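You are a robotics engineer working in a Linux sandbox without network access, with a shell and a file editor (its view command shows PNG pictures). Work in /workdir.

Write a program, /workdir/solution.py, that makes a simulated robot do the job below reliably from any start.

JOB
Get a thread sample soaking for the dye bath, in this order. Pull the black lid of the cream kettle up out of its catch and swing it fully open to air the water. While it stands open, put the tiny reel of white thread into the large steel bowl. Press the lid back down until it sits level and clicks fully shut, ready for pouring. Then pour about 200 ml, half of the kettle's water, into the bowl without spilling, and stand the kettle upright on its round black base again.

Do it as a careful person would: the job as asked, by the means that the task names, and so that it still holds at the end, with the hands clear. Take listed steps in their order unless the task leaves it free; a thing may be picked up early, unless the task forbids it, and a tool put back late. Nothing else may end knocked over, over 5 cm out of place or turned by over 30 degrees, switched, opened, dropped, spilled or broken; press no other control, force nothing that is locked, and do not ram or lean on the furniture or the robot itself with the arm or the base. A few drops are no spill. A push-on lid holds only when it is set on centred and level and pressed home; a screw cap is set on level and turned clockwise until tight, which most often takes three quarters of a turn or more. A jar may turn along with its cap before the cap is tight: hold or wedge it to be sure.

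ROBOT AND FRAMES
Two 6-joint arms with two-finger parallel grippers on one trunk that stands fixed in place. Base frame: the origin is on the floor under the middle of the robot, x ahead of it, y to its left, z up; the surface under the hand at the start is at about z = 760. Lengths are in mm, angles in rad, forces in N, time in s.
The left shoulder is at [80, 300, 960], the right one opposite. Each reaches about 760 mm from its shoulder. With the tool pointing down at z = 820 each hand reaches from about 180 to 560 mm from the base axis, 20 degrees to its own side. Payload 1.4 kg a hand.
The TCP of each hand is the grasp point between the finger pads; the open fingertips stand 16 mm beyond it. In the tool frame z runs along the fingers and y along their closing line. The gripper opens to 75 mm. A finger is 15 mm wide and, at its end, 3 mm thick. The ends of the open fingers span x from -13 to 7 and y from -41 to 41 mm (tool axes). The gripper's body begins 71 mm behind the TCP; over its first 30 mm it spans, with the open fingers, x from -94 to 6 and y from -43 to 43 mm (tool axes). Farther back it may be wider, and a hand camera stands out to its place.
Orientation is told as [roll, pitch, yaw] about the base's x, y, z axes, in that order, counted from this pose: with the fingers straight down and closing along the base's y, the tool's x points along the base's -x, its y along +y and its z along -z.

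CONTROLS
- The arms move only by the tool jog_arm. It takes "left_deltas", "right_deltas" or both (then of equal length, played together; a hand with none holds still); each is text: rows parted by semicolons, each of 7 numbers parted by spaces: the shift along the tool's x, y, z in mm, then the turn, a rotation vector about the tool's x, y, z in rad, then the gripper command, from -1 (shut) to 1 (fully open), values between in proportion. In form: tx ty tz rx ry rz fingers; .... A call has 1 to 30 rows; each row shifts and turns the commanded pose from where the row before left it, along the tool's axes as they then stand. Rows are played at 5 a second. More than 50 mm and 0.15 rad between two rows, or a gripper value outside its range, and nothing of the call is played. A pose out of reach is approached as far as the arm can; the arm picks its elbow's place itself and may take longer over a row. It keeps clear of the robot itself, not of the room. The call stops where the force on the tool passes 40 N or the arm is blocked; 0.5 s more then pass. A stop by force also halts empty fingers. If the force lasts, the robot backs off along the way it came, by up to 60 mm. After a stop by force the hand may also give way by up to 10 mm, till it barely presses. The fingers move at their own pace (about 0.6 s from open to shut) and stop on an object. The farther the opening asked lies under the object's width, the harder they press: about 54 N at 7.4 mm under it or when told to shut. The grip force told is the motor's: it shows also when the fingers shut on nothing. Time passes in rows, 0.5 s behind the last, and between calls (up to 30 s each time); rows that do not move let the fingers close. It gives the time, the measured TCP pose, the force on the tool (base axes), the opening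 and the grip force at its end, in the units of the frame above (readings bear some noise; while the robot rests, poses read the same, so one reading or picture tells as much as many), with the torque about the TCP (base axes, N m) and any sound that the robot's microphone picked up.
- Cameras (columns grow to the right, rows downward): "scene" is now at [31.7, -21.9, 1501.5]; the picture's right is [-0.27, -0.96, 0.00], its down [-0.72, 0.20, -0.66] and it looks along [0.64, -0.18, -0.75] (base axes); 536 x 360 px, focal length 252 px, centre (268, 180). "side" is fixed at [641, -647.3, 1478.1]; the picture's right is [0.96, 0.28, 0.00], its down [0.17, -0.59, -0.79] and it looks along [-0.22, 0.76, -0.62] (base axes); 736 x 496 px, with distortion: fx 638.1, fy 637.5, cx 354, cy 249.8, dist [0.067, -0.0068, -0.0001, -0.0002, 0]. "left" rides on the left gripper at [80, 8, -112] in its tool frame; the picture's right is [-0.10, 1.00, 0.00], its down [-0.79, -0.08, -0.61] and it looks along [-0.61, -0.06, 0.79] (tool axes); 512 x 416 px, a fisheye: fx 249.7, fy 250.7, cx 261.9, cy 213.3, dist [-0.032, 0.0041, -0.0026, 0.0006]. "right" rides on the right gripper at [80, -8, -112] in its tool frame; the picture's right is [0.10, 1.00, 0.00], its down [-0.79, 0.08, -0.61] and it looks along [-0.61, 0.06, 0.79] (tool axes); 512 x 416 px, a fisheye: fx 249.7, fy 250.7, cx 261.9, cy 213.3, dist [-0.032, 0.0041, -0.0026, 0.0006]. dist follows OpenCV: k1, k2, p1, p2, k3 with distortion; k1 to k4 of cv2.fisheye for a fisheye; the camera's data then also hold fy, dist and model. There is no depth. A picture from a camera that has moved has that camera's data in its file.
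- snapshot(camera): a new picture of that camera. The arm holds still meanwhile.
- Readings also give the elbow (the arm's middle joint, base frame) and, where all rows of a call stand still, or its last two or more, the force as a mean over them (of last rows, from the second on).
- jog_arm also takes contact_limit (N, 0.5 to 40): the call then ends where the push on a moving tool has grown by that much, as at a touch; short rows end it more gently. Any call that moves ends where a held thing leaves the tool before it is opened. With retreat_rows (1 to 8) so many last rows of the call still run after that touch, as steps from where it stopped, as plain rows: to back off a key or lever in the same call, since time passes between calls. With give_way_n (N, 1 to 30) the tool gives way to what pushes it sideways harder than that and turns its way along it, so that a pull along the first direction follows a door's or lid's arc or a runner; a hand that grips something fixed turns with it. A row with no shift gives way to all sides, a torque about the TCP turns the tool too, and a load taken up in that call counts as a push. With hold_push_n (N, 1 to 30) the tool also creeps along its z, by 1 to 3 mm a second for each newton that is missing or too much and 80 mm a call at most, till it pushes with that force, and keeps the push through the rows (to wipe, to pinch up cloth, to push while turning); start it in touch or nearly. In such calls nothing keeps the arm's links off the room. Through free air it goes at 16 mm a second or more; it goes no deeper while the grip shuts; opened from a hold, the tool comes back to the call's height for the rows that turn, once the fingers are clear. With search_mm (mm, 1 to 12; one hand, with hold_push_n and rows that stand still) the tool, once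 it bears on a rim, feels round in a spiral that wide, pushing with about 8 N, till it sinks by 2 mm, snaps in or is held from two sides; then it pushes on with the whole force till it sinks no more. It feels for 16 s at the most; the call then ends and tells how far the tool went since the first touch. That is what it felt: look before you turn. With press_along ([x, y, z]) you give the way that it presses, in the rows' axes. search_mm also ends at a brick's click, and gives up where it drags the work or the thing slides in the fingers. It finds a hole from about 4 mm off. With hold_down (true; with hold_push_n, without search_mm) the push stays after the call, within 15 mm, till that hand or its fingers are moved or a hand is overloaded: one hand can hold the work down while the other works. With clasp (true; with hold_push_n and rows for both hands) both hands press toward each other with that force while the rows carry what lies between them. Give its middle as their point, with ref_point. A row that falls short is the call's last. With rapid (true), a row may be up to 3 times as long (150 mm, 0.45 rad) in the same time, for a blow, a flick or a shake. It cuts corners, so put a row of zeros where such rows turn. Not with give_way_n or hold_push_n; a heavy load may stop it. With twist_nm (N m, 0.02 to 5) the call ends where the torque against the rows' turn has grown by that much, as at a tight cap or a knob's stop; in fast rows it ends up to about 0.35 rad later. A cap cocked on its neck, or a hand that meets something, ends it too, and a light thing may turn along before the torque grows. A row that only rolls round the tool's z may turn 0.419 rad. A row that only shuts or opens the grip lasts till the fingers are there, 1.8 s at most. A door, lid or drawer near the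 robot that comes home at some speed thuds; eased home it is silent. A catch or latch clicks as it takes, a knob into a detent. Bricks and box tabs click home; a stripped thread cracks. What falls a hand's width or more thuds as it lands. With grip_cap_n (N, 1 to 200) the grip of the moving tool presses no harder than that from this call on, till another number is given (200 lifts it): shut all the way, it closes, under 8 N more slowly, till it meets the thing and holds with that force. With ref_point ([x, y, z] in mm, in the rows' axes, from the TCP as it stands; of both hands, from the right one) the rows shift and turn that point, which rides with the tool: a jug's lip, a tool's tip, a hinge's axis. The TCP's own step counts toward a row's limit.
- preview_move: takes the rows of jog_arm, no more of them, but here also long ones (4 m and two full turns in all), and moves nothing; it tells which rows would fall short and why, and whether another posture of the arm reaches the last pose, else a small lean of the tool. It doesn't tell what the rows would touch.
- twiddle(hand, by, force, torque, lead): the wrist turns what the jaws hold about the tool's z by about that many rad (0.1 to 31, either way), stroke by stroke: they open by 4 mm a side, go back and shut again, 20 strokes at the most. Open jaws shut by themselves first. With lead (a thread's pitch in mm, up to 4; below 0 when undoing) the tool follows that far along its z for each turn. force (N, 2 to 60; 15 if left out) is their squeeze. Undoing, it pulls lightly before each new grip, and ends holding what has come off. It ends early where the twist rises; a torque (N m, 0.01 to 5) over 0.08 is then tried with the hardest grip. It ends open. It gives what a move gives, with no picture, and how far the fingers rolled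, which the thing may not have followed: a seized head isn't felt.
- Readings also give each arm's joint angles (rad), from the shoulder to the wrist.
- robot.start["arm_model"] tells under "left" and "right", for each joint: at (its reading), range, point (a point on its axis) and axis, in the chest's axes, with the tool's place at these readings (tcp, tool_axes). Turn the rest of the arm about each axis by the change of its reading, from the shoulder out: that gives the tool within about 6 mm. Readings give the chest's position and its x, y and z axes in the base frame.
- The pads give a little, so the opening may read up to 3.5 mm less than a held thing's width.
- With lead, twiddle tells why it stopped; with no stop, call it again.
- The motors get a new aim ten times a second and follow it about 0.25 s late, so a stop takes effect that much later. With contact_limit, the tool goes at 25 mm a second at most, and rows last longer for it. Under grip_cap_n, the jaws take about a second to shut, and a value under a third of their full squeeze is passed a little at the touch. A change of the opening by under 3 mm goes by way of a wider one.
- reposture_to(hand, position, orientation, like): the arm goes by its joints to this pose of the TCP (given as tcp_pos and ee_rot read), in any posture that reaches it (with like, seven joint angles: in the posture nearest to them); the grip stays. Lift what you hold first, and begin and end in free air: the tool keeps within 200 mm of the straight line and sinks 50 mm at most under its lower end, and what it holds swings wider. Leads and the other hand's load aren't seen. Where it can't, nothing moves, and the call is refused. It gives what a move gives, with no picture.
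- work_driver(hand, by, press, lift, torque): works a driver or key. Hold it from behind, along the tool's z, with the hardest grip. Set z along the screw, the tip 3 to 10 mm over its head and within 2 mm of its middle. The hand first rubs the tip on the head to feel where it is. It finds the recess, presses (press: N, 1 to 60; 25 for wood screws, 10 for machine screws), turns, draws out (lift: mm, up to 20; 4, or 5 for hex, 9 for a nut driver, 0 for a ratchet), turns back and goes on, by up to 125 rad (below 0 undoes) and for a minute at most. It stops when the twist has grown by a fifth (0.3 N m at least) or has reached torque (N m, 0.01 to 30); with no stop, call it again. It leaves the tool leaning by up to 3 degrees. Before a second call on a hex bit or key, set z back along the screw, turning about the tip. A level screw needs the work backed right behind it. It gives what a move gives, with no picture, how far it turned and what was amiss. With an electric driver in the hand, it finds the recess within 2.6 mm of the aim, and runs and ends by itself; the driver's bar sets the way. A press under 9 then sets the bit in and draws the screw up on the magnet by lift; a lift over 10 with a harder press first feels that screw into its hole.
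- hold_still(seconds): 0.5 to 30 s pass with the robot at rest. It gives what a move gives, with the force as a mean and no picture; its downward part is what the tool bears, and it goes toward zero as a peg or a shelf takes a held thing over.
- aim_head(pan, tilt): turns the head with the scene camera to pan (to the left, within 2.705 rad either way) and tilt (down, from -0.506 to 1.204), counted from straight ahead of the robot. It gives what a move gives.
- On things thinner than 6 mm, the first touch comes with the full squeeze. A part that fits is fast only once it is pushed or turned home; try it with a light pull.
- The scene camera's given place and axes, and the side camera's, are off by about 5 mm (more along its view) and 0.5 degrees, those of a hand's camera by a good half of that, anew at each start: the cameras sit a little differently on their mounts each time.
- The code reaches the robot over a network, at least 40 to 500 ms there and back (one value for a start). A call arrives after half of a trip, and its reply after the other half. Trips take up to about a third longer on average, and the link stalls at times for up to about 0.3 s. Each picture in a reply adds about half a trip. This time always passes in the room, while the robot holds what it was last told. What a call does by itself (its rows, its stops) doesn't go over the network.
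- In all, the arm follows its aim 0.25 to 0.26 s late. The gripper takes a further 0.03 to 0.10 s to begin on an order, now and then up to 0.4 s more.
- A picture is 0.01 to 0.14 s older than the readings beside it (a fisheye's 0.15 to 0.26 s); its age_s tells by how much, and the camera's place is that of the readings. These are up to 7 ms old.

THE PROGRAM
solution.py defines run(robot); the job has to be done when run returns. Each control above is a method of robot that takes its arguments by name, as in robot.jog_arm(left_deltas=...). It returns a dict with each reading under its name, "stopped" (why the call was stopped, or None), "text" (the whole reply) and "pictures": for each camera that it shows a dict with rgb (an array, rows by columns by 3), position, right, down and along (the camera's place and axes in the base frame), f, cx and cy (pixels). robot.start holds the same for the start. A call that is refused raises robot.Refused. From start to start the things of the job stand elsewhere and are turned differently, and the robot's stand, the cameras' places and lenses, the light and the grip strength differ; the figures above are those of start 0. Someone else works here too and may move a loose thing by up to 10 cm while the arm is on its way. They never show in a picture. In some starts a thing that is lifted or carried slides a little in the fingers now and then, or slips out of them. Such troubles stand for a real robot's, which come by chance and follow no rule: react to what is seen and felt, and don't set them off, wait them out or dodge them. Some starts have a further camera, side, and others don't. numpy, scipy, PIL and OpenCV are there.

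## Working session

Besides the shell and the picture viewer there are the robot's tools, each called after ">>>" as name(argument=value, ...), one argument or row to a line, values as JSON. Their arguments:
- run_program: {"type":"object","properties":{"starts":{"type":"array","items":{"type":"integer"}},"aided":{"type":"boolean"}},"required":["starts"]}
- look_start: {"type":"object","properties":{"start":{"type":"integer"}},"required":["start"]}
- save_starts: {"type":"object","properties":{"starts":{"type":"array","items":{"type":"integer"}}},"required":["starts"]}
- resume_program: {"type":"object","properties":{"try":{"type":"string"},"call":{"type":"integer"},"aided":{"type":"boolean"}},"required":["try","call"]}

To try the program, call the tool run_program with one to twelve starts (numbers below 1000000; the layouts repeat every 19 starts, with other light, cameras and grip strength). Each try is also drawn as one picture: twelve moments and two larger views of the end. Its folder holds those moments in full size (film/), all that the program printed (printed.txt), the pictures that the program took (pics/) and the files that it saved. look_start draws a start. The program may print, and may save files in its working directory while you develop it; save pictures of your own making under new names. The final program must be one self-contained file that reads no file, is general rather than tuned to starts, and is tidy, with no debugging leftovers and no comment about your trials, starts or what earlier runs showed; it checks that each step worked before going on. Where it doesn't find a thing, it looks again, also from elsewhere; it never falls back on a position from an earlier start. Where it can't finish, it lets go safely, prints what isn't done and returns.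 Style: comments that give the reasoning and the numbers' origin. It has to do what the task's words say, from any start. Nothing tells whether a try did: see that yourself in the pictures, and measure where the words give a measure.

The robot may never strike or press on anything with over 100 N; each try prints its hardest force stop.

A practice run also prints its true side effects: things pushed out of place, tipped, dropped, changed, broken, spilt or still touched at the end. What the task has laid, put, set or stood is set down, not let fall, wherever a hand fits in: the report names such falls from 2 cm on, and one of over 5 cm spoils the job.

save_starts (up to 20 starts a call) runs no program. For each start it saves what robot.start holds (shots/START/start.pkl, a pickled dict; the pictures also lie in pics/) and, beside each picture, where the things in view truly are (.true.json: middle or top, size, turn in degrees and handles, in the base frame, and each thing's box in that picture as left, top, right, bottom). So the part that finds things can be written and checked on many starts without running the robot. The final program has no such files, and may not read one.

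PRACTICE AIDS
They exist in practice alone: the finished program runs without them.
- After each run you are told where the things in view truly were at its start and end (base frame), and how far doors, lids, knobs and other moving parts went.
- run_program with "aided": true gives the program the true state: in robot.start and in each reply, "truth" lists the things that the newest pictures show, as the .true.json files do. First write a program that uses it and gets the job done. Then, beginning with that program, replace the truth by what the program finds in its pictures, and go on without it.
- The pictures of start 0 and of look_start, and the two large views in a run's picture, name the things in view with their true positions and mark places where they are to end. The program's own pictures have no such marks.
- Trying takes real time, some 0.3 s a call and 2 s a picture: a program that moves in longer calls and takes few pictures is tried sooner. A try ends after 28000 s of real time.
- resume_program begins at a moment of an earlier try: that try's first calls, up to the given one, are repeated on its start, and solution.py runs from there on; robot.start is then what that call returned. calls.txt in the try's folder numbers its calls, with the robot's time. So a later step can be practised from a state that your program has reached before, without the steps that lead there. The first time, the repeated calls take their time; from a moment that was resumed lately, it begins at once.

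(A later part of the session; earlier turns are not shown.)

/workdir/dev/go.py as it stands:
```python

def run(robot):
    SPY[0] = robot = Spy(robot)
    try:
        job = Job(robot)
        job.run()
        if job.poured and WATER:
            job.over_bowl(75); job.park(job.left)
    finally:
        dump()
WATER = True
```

```bash
cd /workdir/dev; ls; wc -l p1.py p2.py p3.py p4.py dv.py go.py; cat p4.py
```

```text
K.pkl
aid.py
bundle.py
dbg.py
dbg2.py
dv.py
e1.py
e10x.py
e11x.py
e12x.py
e13x.py
e14x.py
e2.py
e3.py
e4.py
e5.py
e6.py
e7.py
e8.py
e9x.py
ed.py
exlib.py
fits.pkl
geo.py
go.py
kshape.py
mk.sh
mk2.sh
mont.py
p1.py
p2.py
p2_v1.py
p3.py
p3_v1.py
p4.py
p4_v1.py
peak.sh
reach.py
shape.py
show.py
t1.py
t10.py
t11.py
t12.py
t13.py
t14.py
t15.py
t16.py
t17.py
t18.py
t19.py
t2.py
t20.py
t21.py
t22.py
t23.py
t24.py
t3.py
t4.py
t5.py
t6.py
t7.py
t8.py
t9.py
vis.py
  318 p1.py
  174 p2.py
  131 p3.py
  474 p4.py
   70 dv.py
   11 go.py
 1178 total

# ------------------------------------------------------------------ where a hand can go

CAMERA = [[(x, y, z) for x, z in ((71, -119), (102, -123), (89, -105), (85, -136)) for y in (-4, 21)],
          [(x, y, z) for x in (-10, 80) for y in (0, 12) for z in (-116, -128)]]        # the left one and its stalk
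HAND = np.vstack([fill(np.array(solid, float)) for solid in hand_solids(56) + CAMERA])


def clearance(tool, bowl, kettle):
    """The gap between the left hand, outside the bowl, and the bowl, the kettle or the table."""
    points = tool(HAND)
    r, z = np.hypot(*(points - bowl.p)[:, :2].T), points[:, 2] - TABLE
    wall = np.interp(z, WALL[:, 1], WALL[:, 0]) + np.where(z > RIM_Z - 15, 8, 3)
    to_bowl = np.hypot(np.maximum(r - wall, 0), np.maximum(z - RIM_Z, 0))
    to_kettle = np.hypot(*(points - kettle.p)[:, :2].T) - 120           # its switch stands out that far
    return min(to_bowl.min(), to_kettle.min(), z[HAND[:, 2] < -30].min())


def heading(arm, point):
    """The way in which an arm stretches out to a point."""
    way = point - (60, 300 if arm.side == 'left' else -300, 0)
    return np.arctan2(way[1], way[0])


def pouring(tilt, home, spot, yaw):
    """The kettle on its way from over `home` to where its lip is over `spot`. It is there at 50
    degrees, well before water runs, and so high that its flank passes 25 mm over the bowl's rim."""
    part = min(tilt / deg(50), 1)
    height = np.interp(tilt, deg([0, 20, 30, 45, 60, 75, 90]), [146, 140, 128, 94, 60, 36, 25])
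    lip = np.r_[(home(LIP) + part * (spot - home(LIP)))[:2], TABLE + RIM_Z + height]
    R = turn(UP * (home.yaw() + part * yaw)) @ turn((0, tilt, 0))
    return Pose(lip - R @ LIP, R)


def tilt_of(kettle):
    return np.arctan2(-kettle.R[2, 0], kettle.R[2, 2])


# ------------------------------------------------------------------ the job

MIDDLE = np.array([0.0, 0.0, 100.0])
FULL, HALF = 12.6, 10.6             # the kettle's weight (N) with 400 and 200 ml, from the arm's sag
BALANCE = np.array([-16.0, 0.0, 65.0])
FIRST_DROP, HALF_POURED = deg(76), deg(83.1)


class Job:
    def __init__(self, robot):
        self.robot = robot
        readings = dict(robot.start)
        self.left, self.right = Arm(robot, 'left', readings), Arm(robot, 'right', readings)
        self.kettle = self.bowl = None              # where they stand
        self.lid = 0.0                              # how far it is open
        self.sides = itertools.cycle(deg([0, -35, 35]))     # from where to look for the reel next
        self.reel_hold = self.reel_taken = None     # the held reel in the tool frame; where the hand took it
        self.level = None                           # the correction of the watching camera
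        self.hold = self.free_lead = None           # the kettle in the tool frame; the arm's lead without it
        self.tilted = None                          # the kettle's pose for each tilt
        self.steepest, self.poured = 0.0, False

    def hop(self, arm, tool, opening=None):
        """From one pose to another, high enough to pass over the bowl's rim."""
        arm.fly(*[pose.shifted(UP * max(0, 970 - pose.p[2])) for pose in (arm.goal, tool)], tool, opening=opening)

    def park(self, arm):
        """Out to the side, where the arm hides nothing from the head."""
        aside = Pose((340, 450 if arm.side == 'left' else -450, 1030), pointing(deg(80), 0))
        if np.linalg.norm(arm.goal.p - aside.p) > 1:
            self.hop(arm, aside)

    def views(self):
        """Pictures of the table: from the head, turned three ways, and then from the left hand."""
        for pan, tilt in ((0.05, 0.9), (-0.3, 0.75), (0.35, 0.75)):
            self.robot.aim_head(pan=pan, tilt=tilt)
            yield View(self.robot.snapshot(camera='scene')['pictures']['scene'])
        self.left.fly(Pose((320, 150, 1080), pointing(deg(65), deg(-20))))
        view = self.left.look()
        self.park(self.left)
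        yield view

    def survey(self):
        """Find the kettle and the bowl afresh, since they may have been moved; gives the picture."""
        for view in self.views():
            (kettle, one), (bowl, other) = locate_kettle(view), best(candidates(view, bowl_shape, TABLE))
            note('survey', one, other, kettle, bowl)
            if min(one, other) > SURE_ANYWHERE:
                if kettle.lean() > deg(15):
                    raise Failed('the kettle does not stand upright')
                self.kettle = standing(*kettle(MIDDLE)[:2], SEAT, kettle.yaw())
                self.bowl = standing(*bowl(UP * RIM_Z)[:2], TABLE)
                return view
        raise Failed('the kettle or the bowl is not to be seen')

    def look_from(self, arm, tool, shape, thing, first=False, width=9, enough=SURE):
        """Look at a thing from near by. The hand lies up to 2 cm and 6 degrees from its readings, so
        the thing is placed anew in the readings' own terms, each time from nearer."""
        arm.fly(tool)
        arm.settle(4, 2)
        view = arm.look()
        thing, score = fit(view, shape, thing, doubt(thing, view.pivot, 11 if first else 5, deg(4 if first else 2), 5, 0.1), width)
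        if score < enough:
            raise Failed('the thing is not where it was')
        return thing, view

    # ---- the lid

    def at_knob(self, kettle, back):
        """The knob is gripped from the robot's side, about along the hinge, so that the wrist need only
        roll; the slight slant keeps its bend in range once it has rolled."""
        return kettle @ lid_pose(self.lid) @ Pose(KNOB, pointing(deg(25 + back / 20), deg(-97))).back(back)

    def see_lid(self, tool, kettle, first=False):
        """Measure how far the lid stands open; gives the kettle as it is seen from there."""
        kettle, view = self.look_from(self.right, tool, kettle_body, kettle, first)
        self.lid = lid_angle(view, kettle)
        note('lid', np.degrees(self.lid))
        return kettle

    def go_to_lid(self):
        self.survey()
        self.right.opening = 50
        return self.see_lid(self.at_knob(self.kettle, 130), self.kettle, True)

    def take_knob(self, kettle):
        arm = self.right
        kettle, _ = self.look_from(arm, self.at_knob(kettle, 55), kettle_shape(self.lid), kettle)
        arm.move(self.at_knob(kettle, 1), step=12)
        arm.settle()
        arm.grip(17, 26)                            # the knob is 23 mm wide
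        return kettle

    def swing_lid(self, kettle, end):
        hold = (kettle @ lid_pose(self.lid)).inv() @ self.right.goal
        self.right.move(*[kettle @ lid_pose(angle) @ hold for angle in np.linspace(self.lid, end, 25)[1:]])
        self.lid = np.clip(end, 0, LID_OPEN)

    def leave_knob(self, kettle):
        self.right.move(opening=50)
        self.right.move(self.right.goal.back(100), step=15)
        self.see_lid(self.right.goal, kettle)

    def open_lid(self):
        kettle = self.go_to_lid()
        if self.lid < LID_OPEN - deg(6):
            kettle = self.take_knob(kettle)
            self.swing_lid(kettle, LID_OPEN + deg(4))       # the wrist trails by some 3 degrees
            self.leave_knob(kettle)
        if self.lid < LID_OPEN - deg(6):
            raise Failed('the lid is not fully open')

    def shut_lid(self):
        arm, kettle = self.right, self.take_knob(self.go_to_lid())
        if self.lid < deg(15):                      # a lid that is down already is lifted, to hear it catch
            self.swing_lid(kettle, deg(25))
        arm.heard = ''
        self.swing_lid(kettle, deg(-1))
        for _ in range(12):                         # the arm is soft: each step presses about 1 N harder
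            arm.move(arm.goal.shifted(-5 * UP))
            if 'click' in arm.heard:
                break
        note('click', 'click' in arm.heard, _)
        arm.move(arm.pose())
        self.leave_knob(kettle)
        if 'click' not in arm.heard or self.lid > deg(4):
            raise Failed('the lid has not clicked shut')

    # ---- the reel

    def find_reel(self):
        """A white spot is the reel if it is still there, and has the reel's shape, when the left camera
        looks from near by: glare and things on the floor shift with the eye. Seen steeply the glare is
        as white as the reel, so the camera looks at a slant, and each time from another side."""
        arm = self.left
        for view in self.views():
            for place in white_spots(view, self.bowl, self.kettle, (340, 200), 310):
                way = heading(arm, place) + next(self.sides)
                posts = [Pose(place, pointing(deg(55), way)).back(back) for back in (170, 230, 290)]
                posts = [post for post in posts if post.p[0] < 430 and clearance(post, self.bowl, self.kettle) > 20]
                for post in [post for post in posts if arm.reaches(post)][:1]:
                    self.hop(arm, post, 75)
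                    near = arm.look()
                    reel, score = best(locate_reel(near, spot) for spot in white_spots(near, self.bowl, self.kettle, place, 55))
                    note('reel?', place, score, reel)
                    if score > SURE_ANYWHERE:
                        return reel, way
            self.park(arm)
        raise Failed('the reel is not to be seen')

    def reel_grasp(self, reel, ahead):
        """A way down to the reel, near the way `ahead`, that keeps the hand off the bowl and the kettle.
        A lying reel is gripped across or along its hole, and so high that the fingertips clear the table."""
        arm, axis = self.left, reel.R[:, 2]
        upright = abs(axis[2]) > 0.7
        first = 0 if upright else np.arctan2(axis[1], axis[0]) - ahead
        swings = (first + deg(np.arange(0, 360, 30 if upright else 90)) + np.pi) % (2 * np.pi) - np.pi
        choices = []
        for pitch in (80, 65, 50):
            for swing in swings:
                tool = Pose(reel.p + UP * (10 if upright else 5), pointing(deg(pitch), ahead + swing))
                gap = min(clearance(tool.back(back), self.bowl, self.kettle) for back in (0, 40, 80, 130))
                choices.append((min(gap, 25) - abs(pitch - 65) / 10 - 3 * abs(swing) - 8 * abs(tool.R[:, 1] @ axis), tool))
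        for _, tool in sorted(choices, key=lambda choice: -choice[0]):
            if arm.reaches(tool) and arm.reaches(tool.back(140)):
                return tool
        raise Failed('the reel is out of reach')

    def take_reel(self, reel, ahead):
        arm, tool = self.left, self.reel_grasp(reel, ahead)
        offset = tool.p - reel.p
        self.hop(arm, tool.back(140), 50 + 22 * abs(tool.R[:, 1] @ reel.R[:, 2]))
        for back in (140, 55):
            reel, _ = self.look_from(arm, Pose(reel.p + offset, tool.R).back(back), reel_shape, reel, width=5)
        arm.move(Pose(reel.p + offset, tool.R), step=12)
        arm.settle()
        arm.grip(20, 46)                            # 25 mm over the thread, 43 mm long
        self.reel_hold, self.reel_taken = arm.goal.inv() @ reel, arm.goal
        arm.move(arm.goal.back(80), step=15)

    def into_bowl(self, bowl):
        """The tool's pose that sets the held reel on the bowl's floor, and the way up from there. The
        gripper only fits that deep when it is rolled so that its body and its camera lie across the
        arm, and the reel goes a little beyond and beside the floor's middle."""
        arm, hold = self.left, self.reel_hold
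        ahead = bowl @ standing(0, 0, 0, heading(arm, bowl.p) - bowl.yaw())
        tips = [(x, y, 16) for x in (-13, 7) for y in (-16, 16)]
        lowest = np.vstack([hold(arc(REEL_R, -REEL_HALF)), hold(arc(REEL_R, REEL_HALF)), tips]) - hold.p
        over = ahead.R @ (-40, 0, 130)
        for pitch in range(72, 49, -2):
            R = pointing(deg(pitch), 0) @ turn(UP * deg(100))
            spot = np.r_[np.interp(pitch, (60, 72), (40, 28)), 27, FLOOR_Z + 1 - (lowest @ R[2]).min()]
            down = ahead @ Pose(spot - R @ hold.p, R)
            if all(arm.reaches(down.shifted(over * part)) for part in (0, 1.4)):
                note('place pitch', pitch)
                return down, over
        raise Failed('the bowl is out of reach')

    def over_bowl(self, opening):
        """Bring the left hand over the bowl; gives the bowl as it is seen from there, and the picture."""
        down, over = self.into_bowl(self.bowl)
        self.hop(self.left, down.shifted(over * 1.4), opening)
        return self.look_from(self.left, self.left.goal, bowl_shape, self.bowl, True, enough=0.4)

    def lower_reel(self):
        arm, bowl = self.left, self.over_bowl(0)[0]
        down, over = self.into_bowl(bowl)
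        down, over = self.into_bowl(self.look_from(arm, down.shifted(over), bowl_shape, bowl, enough=0.4)[0])
        arm.move(down.shifted(over * 0.1), step=15)
        arm.settle(2, 2)
        arm.move(down, step=6)
        note('down', arm)
        if not arm.holds() or np.linalg.norm(arm.error()[:3]) > 15:
            raise Failed('the reel has not come down on the floor of the bowl')
        arm.move(opening=arm.read('opening') + 18)
        arm.move(down.shifted(over), step=15)

    def put_reel(self):
        self.survey()
        if not self.left.holds():
            if self.reel_hold and floor_taken(*self.over_bowl(50)):      # it has left the fingers: where to?
                return
            self.park(self.left)
            self.take_reel(*self.find_reel())
        self.lower_reel()
        if not floor_taken(*self.over_bowl(50)):
            raise Failed('the reel is not to be seen in the bowl')

    # ---- the pour

    def post_watcher(self):
        """Stand the left hand's camera where it sees the kettle from the side all the way, and level
        its pictures by the kettle and the bowl, which stand at known heights."""
        arm = self.left
        place = np.r_[self.bowl.p[:2] + (-240, 10), 1025]
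        way = 0.55 * self.kettle.p + 0.45 * self.bowl.p - place
        arm.opening = 75
        post = Pose(place, pointing(deg(19), np.arctan2(way[1], way[0]) + deg(5)))
        kettle, view = self.look_from(arm, post, kettle_shape(0), self.kettle, True)
        bowl = kettle @ self.kettle.inv() @ self.bowl
        bowl, score = fit(view, bowl_shape, bowl, doubt(bowl, kettle(MIDDLE), 3, deg(1.5), 6), 9)
        rim, span = bowl(UP * RIM_Z), bowl(UP * RIM_Z) - kettle(MIDDLE)
        up = unit(kettle.R[:, 2] + bowl.R[:, 2])
        up = unit(up + span * (TABLE + RIM_Z - SEAT - MIDDLE[2] - up @ span) / (span @ span))
        self.level = Pose(self.bowl(UP * RIM_Z), turn(np.cross(up, UP))) @ Pose(-rim)
        note('levelled', score, (self.level @ kettle), (self.level @ bowl))
        if score < SURE or not self.poured and max((self.level @ thing).lean() for thing in (kettle, bowl)) > deg(2):
            raise Failed('the kettle and the bowl do not stand as they did')
        self.kettle = (self.level @ kettle).upright(MIDDLE)

    def watch(self, sure=True):
        """Where the held kettle truly is, and with that how it now hangs in the hand. On the way back
        (not `sure`) a bad picture must not stop it: the arm's readings then stand in."""
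        view, guess = self.left.look(self.level), self.right.pose() @ self.hold
        spread = np.c_[doubt(guess, guess(HANDLE), 4, deg(2.5)), doubt(guess, guess(MIDDLE), 2, deg(1))]
        for wide in (1, 4):                         # it may have slid in the fingers
            kettle, score = fit(view, kettle_shape(0), guess, spread * wide, 9)
            if score > 0.6:
                break
        note('watch', score, kettle, np.degrees(tilt_of(kettle)), self.right)
        if score < 0.5:
            if sure:
                raise Failed('the kettle is not to be seen in the hand')
            return guess, view
        self.hold = self.right.pose().inv() @ kettle
        self.steepest = max(self.steepest, tilt_of(kettle))
        return kettle, view

    def carry(self, kettle, sure=True):
        arm = self.right
        arm.weight = np.interp(self.steepest, (FIRST_DROP, HALF_POURED), (FULL, HALF))
        arm.lead += 0.7 * arm.error()
        arm.travel(kettle @ self.hold.inv())
        return self.watch(sure)

    def follow(self, view, shape, thing):
        """A thing on the table in the watcher's picture: about where it was, or else moved, or None."""
        for slide, enough in ((4, 0.5), (50, 0.6)):
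            found, score = fit(view, shape, thing, doubt(thing, view.pivot, 1, 0.003, slide), 7)
            if score > enough:
                return Pose(np.r_[found.p[:2], thing.p[2]], thing.R)
        note('not followed', score)
        return None

    def take_kettle(self):
        """Grip the upright of the handle from the side, one finger inside it: so the pads bear the
        kettle's leverage flat on, and the pour is a roll of the wrist."""
        arm, grasp = self.right, Pose(HANDLE, pointing(deg(15), deg(-90)))
        arm.opening, kettle = 55, self.kettle
        for back in (120, 45):
            kettle, _ = self.look_from(arm, kettle @ grasp.back(back), kettle_shape(0), kettle, back > 100)
        arm.move(kettle @ grasp.back(-10), step=10)
        arm.settle()
        arm.grip(17, 26)                            # the handle is 22 mm thick
        self.hold, self.free_lead = arm.goal.inv() @ self.kettle, arm.lead.copy()
        arm.move()
        self.watch()

    def lift_kettle(self):
        arm = self.right
        arm.balance = self.hold(BALANCE)
        for height in (0, 30, 60):
            kettle, _ = self.carry(self.kettle.shifted(UP * height))
        if kettle.p[2] < SEAT + 30:
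            raise Failed('the kettle has not come off its base')

    def plan_pour(self, bowl):
        """The way to tilt: the lip 60 mm inside the rim, drawn round towards the robot as far as needed."""
        arm = self.right
        for around in (15, 35, 55):
            for yaw in (0, 10, -10, 20):
                spot = standing(*bowl.p, self.kettle.yaw() + deg(yaw - around))((60 - RIM, 0, 0))
                way = [pouring(deg(tilt), self.kettle, spot, deg(yaw)) @ self.hold.inv() for tilt in (50, 68, 84)]
                if all(arm.reaches(tool) and arm.reaches(arm.braced(tool)) for tool in way):
                    note('plan', around, yaw)
                    return lambda tilt: pouring(tilt, self.kettle, spot, deg(yaw))
        raise Failed('the bowl is out of reach of the kettle')

    def pour(self):
        """How much runs out depends on the tilt alone, so the tilt is crept up to, by the camera."""
        for tilt in np.r_[deg([12, 25, 38, 50, 60, 68, 72]), np.arange(FIRST_DROP - deg(1.5), HALF_POURED, deg(1.5)), [HALF_POURED] * 8]:
            kettle, view = self.carry(self.tilted(tilt))
            bowl = self.follow(view, bowl_shape, self.bowl)
            if bowl is None:
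                raise Failed('the bowl is gone')
            if np.linalg.norm(bowl.p - self.bowl.p) > 10:
                note('MOVED', self.bowl, bowl)
                self.bowl, self.tilted = bowl, self.plan_pour(bowl)
                self.carry(self.tilted(tilt))
            if self.steepest > HALF_POURED - deg(0.3):
                self.robot.hold_still(seconds=8)    # till the stream has thinned out to drops
                self.watch()
                self.poured = True
                return
        raise Failed('the kettle does not tilt far enough')

    def seated(self, kettle):
        """In the dish of its base the kettle has 5 mm of play; on the dish's rim it leans by 4 degrees."""
        off = kettle.minus(self.kettle)
        note('off', off[:3], np.degrees(off[3:]))
        return np.linalg.norm(off[:2]) < 7 and abs(off[2]) < 3.5 and np.linalg.norm(off[3:5]) < deg(2.2)

    def stand_kettle(self):
        """Right the kettle the way it came, lower it into the middle of its base and hand the weight over."""
        arm = self.right
        for tilt in deg([76, 66, 54, 40, 25, 12]):
            if tilt < tilt_of(arm.pose() @ self.hold) - deg(2):
                self.carry(self.tilted(tilt), False)
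        for height in (60, 90):                     # from under the lifted kettle the base shows
            _, view = self.carry(self.kettle.shifted(UP * height), False)
        base = self.follow(view, base_shape, self.kettle.shifted(UP * (TABLE - SEAT)))
        if base is not None:
            self.kettle = base.shifted(UP * (SEAT - TABLE))
        for height in (50, 30, 18, 18, 9, 1, -3):
            if self.carry(self.kettle.shifted(UP * height), False)[0].p[2] < SEAT + 2:
                break
        arm.weight, arm.lead = 0.0, self.free_lead.copy()
        arm.travel(arm.pose())

    def pour_water(self):
        self.survey()
        self.post_watcher()
        self.take_kettle()
        self.tilted = self.plan_pour(self.bowl)
        for _ in range(4):
            self.lift_kettle()
            if not self.poured:
                self.pour()
            self.stand_kettle()
            if self.seated(self.watch()[0]):
                break
        self.withdraw(self.right)
        view = self.left.look(self.level)
        kettle, score = fit(view, kettle_shape(0), self.kettle, doubt(self.kettle, self.kettle.p, 4, deg(2), 4, 0.1), 9)
        if score < SURE or not self.seated(kettle):
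            raise Failed('the kettle does not sit on its base')

    # ---- all of it

    def withdraw(self, arm):
        """Let go, unless it is the reel, draw back along the fingers and park."""
        if arm.opening == 0 and not (arm is self.left and arm.holds()):
            arm.move(arm.pose(), opening=50)
        if arm.goal.p[2] < 1020 or arm.goal.p[0] > 420:
            arm.move(next((arm.goal.back(mm) for mm in (110, 60) if arm.reaches(arm.goal.back(mm))), arm.goal), step=15)
        self.park(arm)

    def clear_hands(self):
        """After a step, done or not: the kettle down and both hands out of the way."""
        if self.right.weight and self.right.holds():
            self.stand_kettle()
        self.right.weight = 0.0
        self.withdraw(self.right)
        self.withdraw(self.left)

    def give_back_reel(self):
        """A reel that cannot be put into the bowl is set down where it was taken."""
        if self.left.holds():
            self.hop(self.left, self.reel_taken.back(80), 0)
            self.left.move(self.reel_taken, step=10)
            self.left.move(opening=self.left.read('opening') + 18)

    def works(self, name, step):
        try:
            step()
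        except (Failed, self.robot.Refused) as trouble:
            print(f'{name}: {trouble}')
            note('TROUBLE', name, trouble)
            return False
        return True

    def attempt(self, name, step):
        """A step is begun afresh, with a new look at everything, until it has worked."""
        for _ in range(6):
            done = self.works(name, step)
            if not any(self.works('clear the hands', self.clear_hands) for _ in range(3)):
                return False
            if done:
                return True
        return False

    def begin(self):
        """The hands start low over the table, in front of the things: back and up first."""
        for arm in (self.right, self.left):
            arm.fly(arm.goal.shifted((-40, 0, 130)))
            self.park(arm)

    def run(self):
        self.works('raise the hands', self.begin)
        steps = [('open the lid', self.open_lid), ('put the reel into the bowl', self.put_reel),
                 ('shut the lid', self.shut_lid), ('pour and stand the kettle back', self.pour_water)]
        while steps and self.attempt(*steps[0]):
            steps.pop(0)
        if steps:
            self.attempt('set the reel down', self.give_back_reel)
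        print('not done: ' + ', '.join(name for name, _ in steps) if steps else 'done')
```

```bash
cd /workdir/dev; cat p3.py dv.py go.py mk2.sh peak.sh
```

```text
# ------------------------------------------------------------------ the arms

JOINTS = [0, 1, 3, 4, 5, 6]                             # the readings' third entry is no joint
STIFFNESS = np.array([80.0, 80, 80, 10, 10, 10])       # N m/rad, from the sag under a known load


class Arm:
    """One arm. Its joints are soft, so the command has to lead the wanted pose (`goal`): by the sag
    that a known load gives, and by `lead`, which is learnt from where the readings say it got to."""

    def __init__(self, robot, side, readings):
        self.robot, self.side, self.readings = robot, side, readings
        self.command = self.goal = self.pose()
        self.lead = np.zeros(6)
        self.opening, self.heard = 75.0, ''
        self.weight, self.balance = 0.0, np.zeros(3)    # the load (N) and its middle in the tool frame

    def read(self, name):
        return np.array(self.readings[f'{self.side}_{name}'], float)

    def pose(self):
        R = Rotation.from_euler('xyz', self.read('ee_rot')).as_matrix()
        return Pose(self.read('tcp_pos'), R @ TOOL_DOWN)

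    def look(self, correction=Pose()):
        picture = self.robot.snapshot(camera=self.side)['pictures'][self.side]
        return View(picture, self.pose(), float(self.read('opening')), correction)

    def chain(self, angles):
        """The tool's pose at these joint angles, and how it shifts and turns with each joint."""
        model = self.robot.start['arm_model'][self.side]
        link, axes = Pose(self.readings['chest position']), []
        for j in JOINTS:
            point, axis = np.array(model['point'][j], float), unit(model['axis'][j])
            axes.append((link(point), link.R @ axis))
            link = link @ Pose(point, turn(axis * (angles[j] - model['at'][j]))) @ Pose(-point)
        tool = link @ Pose(model['tcp'], np.array(model['tool_axes']).T)
        return tool, np.array([np.r_[np.cross(axis, tool.p - point), axis] for point, axis in axes]).T

    def posture(self, pose):
        """Joint angles well inside their ranges for a pose (damped least squares), and the miss."""
        low, high = np.array(self.robot.start['arm_model'][self.side]['range'])[JOINTS].T
        low[2] += 0.45                                  # a nearly straight elbow has no reserve
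        angles, scale = self.read('joint angles'), np.repeat([1, 200], 3)
        for _ in range(40):
            tool, J = self.chain(angles)
            error, J = pose.minus(tool) * scale, J * scale[:, None]
            if np.linalg.norm(error) < 1:
                break
            change = np.linalg.solve(J.T @ J + 25 * np.eye(6), J.T @ error)
            angles[JOINTS] = np.clip(angles[JOINTS] + change / max(1, np.abs(change).max() / 0.3), low + 0.08, high - 0.08)
        return angles, np.linalg.norm(error)

    def reaches(self, pose):
        return self.posture(pose)[1] < 1

    def braced(self, goal):
        """The command that holds the load at `goal`: each joint is bent against its share of it."""
        if not self.weight:
            return goal
        angles, lift = self.posture(goal)[0], self.weight * UP
        tool, J = self.chain(angles)
        angles[JOINTS] += J.T @ np.r_[lift, np.cross(tool.R @ self.balance, lift)] / 1000 / STIFFNESS
        return goal.moved(self.chain(angles)[0].minus(tool))

    def take_in(self, reply):
        """Keep the readings of a reply. After a call that ended early the robot commands the pose that it has."""
        self.readings.update(reply)
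        self.heard += reply['text']
        if reply['stopped'] or 'out of reach' in reply['text']:
            self.command = self.goal = self.pose()
            self.lead = np.zeros(6)
            raise Failed(reply['stopped']) if reply['stopped'] else FellShort('a pose is out of reach')

    def move(self, *way, opening=None, step=30.0, swing=0.1):
        """Go through these poses, `step` mm and `swing` rad a row at most."""
        self.opening = self.opening if opening is None else opening
        path = [self.command]
        for goal in way or [self.goal]:
            start, change = path[-1], goal.moved(self.lead).minus(path[-1])
            n = int(max(np.linalg.norm(change[:3]) / step, np.linalg.norm(change[3:]) / swing)) + 1
            path += [start.moved(change * (i + 1) / n) for i in range(n)]
            self.goal = goal
        rows = [np.r_[(a.inv() @ b).minus(Pose()), self.opening / 37.5 - 1] for a, b in zip(path, path[1:])]
        self.command = path[-1]
        for first in range(0, len(rows), 30):
            text = ';'.join(' '.join(f'{v:.5f}' for v in row) for row in rows[first:first + 30])
            self.take_in(self.robot.jog_arm(**{self.side + '_deltas': text}))

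    def travel(self, goal):
        """Go by the joints, in the posture that the arm has. This is the way to carry the kettle: under
        it the hand hangs 10 cm and more below its command, which jog_arm takes for a blocked arm."""
        command = self.braced(goal).moved(self.lead)
        angles, miss = self.posture(command)
        if miss > 15:
            raise Failed('a pose is out of reach')
        euler = Rotation.from_matrix(command.R @ TOOL_DOWN).as_euler('xyz')
        self.take_in(self.robot.reposture_to(hand=self.side, position=command.p.tolist(),
                                             orientation=euler.tolist(), like=angles.tolist()))
        self.command, self.goal = command, goal

    def fly(self, *way, opening=None):
        """Through free air: straight as far as the joints allow, and by the joints from there."""
        try:
            self.move(*way, opening=opening, step=35, swing=0.12)
        except FellShort:
            note('short', self)
            self.travel(way[-1])

    def error(self):
        return self.goal.minus(self.pose())

    def settle(self, mm=1.5, tries=4):
        """In free air: work off what friction and sag leave of the way to the goal."""
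        for _ in range(tries):
            error = self.error()
            if np.linalg.norm(error[:3]) < mm and np.linalg.norm(error[3:]) < deg(mm):
                break
            self.lead += 0.8 * error
            self.move()

    def grip(self, thinnest, thickest):
        """Shut the fingers on something of this width; the hand stays where that pulls it."""
        self.move(opening=0)
        self.goal = self.pose()
        if not thinnest <= self.read('opening') <= thickest:
            raise Failed(f"the fingers shut to {self.read('opening'):.0f} mm, which is not the right thing")

    def holds(self):
        return self.opening == 0 and self.read('opening') > 12

# ---- development hooks
import pickle, time
np.set_printoptions(precision=1, suppress=True, linewidth=200)
LOG = []
NOTES = []
def say(*a): NOTES.append(' '.join(str(x) for x in a))
class Spy:
    def __init__(s, robot):
        s.r = robot; s.start = robot.start; s.Refused = robot.Refused; s.n = 0; s.truth = {}; s.last = robot.start; s.take(robot.start); s.verbose = True
    def take(s, r):
        for t in r.get('truth', []): s.truth[t['name']] = t
    def __getattr__(s, name):
        f = getattr(s.r, name)
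        def call(**kw):
            r = f(**kw); s.n += 1; s.take(r)
            if name == 'snapshot':
                LOG.append(dict(n=s.n, camera=kw['camera'], cam=r['pictures'][kw['camera']], read={k: v for k, v in s.last.items() if k not in ('pictures', 'truth')}, truth=r.get('truth'), fits=[]))
            elif name != 'preview_move':
                s.last = r
                extra = [l for l in r['text'].split('\n') if not l.startswith(('left_', 'right_', 'chest', 'head', 'time', 'right joints', 'left joints')) and l.strip()]
                if r['stopped'] or any('ound' in l or 'hear' in l or 'reach' in l for l in extra): say('   !!', s.n, r['time_s'], r['stopped'], extra)
            return r
        return call
def st(a, tag=''):
    e = a.error(); l = a.command.minus(a.pose())
    say(f'{tag:10s} #{a.robot.n} t={a.readings["time_s"]:.1f}', a.pose().p, 'err', e[:3], np.degrees(e[3:]), 'lag', l[:3], np.degrees(l[3:]), 'F', a.read('wrist_force'), 'T', np.round(a.read('wrist_torque'), 2).tolist(), 'op', a.read('opening'), a.read('grasp_force'))
def tr(robot, *names):
    say('      ', *[(n, {k: v for k, v in robot.truth[n].items() if k in ('centre', 'tilt', 'yaw', 'now')}) for n in names])
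def dump():
    pickle.dump(LOG, open('log.pkl', 'wb')); open('notes.txt', 'w').write('\n'.join(NOTES) + '\n')
SPY = [None]
def fmt(x):
    if isinstance(x, Pose): return f'<{x.p} {np.degrees(Rotation.from_matrix(x.R).as_euler("xyz"))}>'
    if isinstance(x, Arm):
        e = x.error(); l = x.command.minus(x.pose())
        return f'[{x.side} {x.pose().p} err {e[:3]} {np.degrees(e[3:])} lag {l[:3]} {np.degrees(l[3:])} F {x.read("wrist_force")} op {x.read("opening")}]'
    if isinstance(x, (float, np.floating)): return f'{x:.2f}'
    return str(x)
def note(*a):
    r = SPY[0]
    say(f'#{r.n} t={r.last["time_s"]:.0f}', *[fmt(x) for x in a])
    if a[0] == 'watch' and 'kettle' in r.truth:
        k = true_kettle(r.truth); d = a[2].minus(k)
        NOTES[-1] = f'#{r.n} t={r.last["time_s"]:.0f} watch {a[1]:.2f} true {k.p} tilt {np.degrees(tilt_of(k)):.2f} lean {np.degrees(np.arcsin(k.R[2, 1])):.1f} | fit-true {d[:3]} {np.degrees(d[3:])} | err {a[4].error()[:3]} {np.degrees(a[4].error()[3:])} op {a[4].read("opening")} lead {a[4].lead[:3]} {np.degrees(a[4].lead[3:])}'
def kettle_points(T):
    return np.array([T['kettle']['handles'][0], T['kettle lid']['centre'], T['kettle lid']['handles'][0], T['kettle lid']['pivot'], T['kettle switch']['centre'], T['kettle switch']['handles'][0], T['kettle switch']['pivot']], float)
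KP = standing(560, -140, 776, np.pi / 2).inv()(np.array([[560, -265, 889], [561, -143, 975], [560, -127, 998], [560, -202, 975], [463, -195, 798], [459, -198, 802], [497, -176, 798.]]))
def true_kettle(T):
    P = kettle_points(T); R = Rotation.align_vectors(P - P.mean(0), KP - KP.mean(0))[0].as_matrix()
    return Pose(P.mean(0) - R @ KP.mean(0), R)
_fit = fit
def fit(view, shape, guess, spread, width):
    pose, score = _fit(view, shape, guess, spread, width)
    name = shape.__qualname__.split('.')[0]
    if len(LOG) and LOG[-1]['camera'] == 'scene' and score < 0.6: return pose, score
    if LOG:
        LOG[-1]['fits'].append(dict(name=name, guess=(guess.p, guess.R), pose=(pose.p, pose.R), score=score, spread=spread, width=width, view=(view.pose.p, view.pose.R),
            angle=shape.__closure__[0].cell_contents if shape.__closure__ else None))
        d = pose.minus(guess)
        if QUIET[0] is False: say(f'      fit #{SPY[0].n}', name, round(score, 2), d[:3], np.degrees(d[3:]))
    return pose, score
QUIET = [False]

def joints(a):
    q = a.read('joint angles'); here = a.chain(q)[0]
    qc = a.posture(here.moved(a.command.minus(a.pose())))[0]
    tool, J = a.chain(q); lift = 10 * UP
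    tau = J.T @ np.r_[lift, np.cross(tool.R @ a.balance, lift)] / 1000
    return 'dq', np.degrees(qc - q)[JOINTS], 'dq10', np.degrees(tau / STIFFNESS), 'q', np.round(q[JOINTS], 2).tolist()

def run(robot):
    SPY[0] = robot = Spy(robot)
    try:
        job = Job(robot)
        job.run()
        if job.poured and WATER:
            job.over_bowl(75); job.park(job.left)
    finally:
        dump()
WATER = True
#!/bin/bash
cd /workdir/dev; cat p1.py p2.py p3.py p4.py dv.py "$@" > ../solution.py
#!/bin/bash
for d in /workdir/runs/$1*; do echo -n "$(basename $d) "; grep -h 'watch' $d/notes.txt | awk '{for(i=1;i<=NF;i++) if($i=="tilt") print $(i+1), $0}' | sort -n | tail -1 | cut -d' ' -f2- | cut -c1-125; done
```

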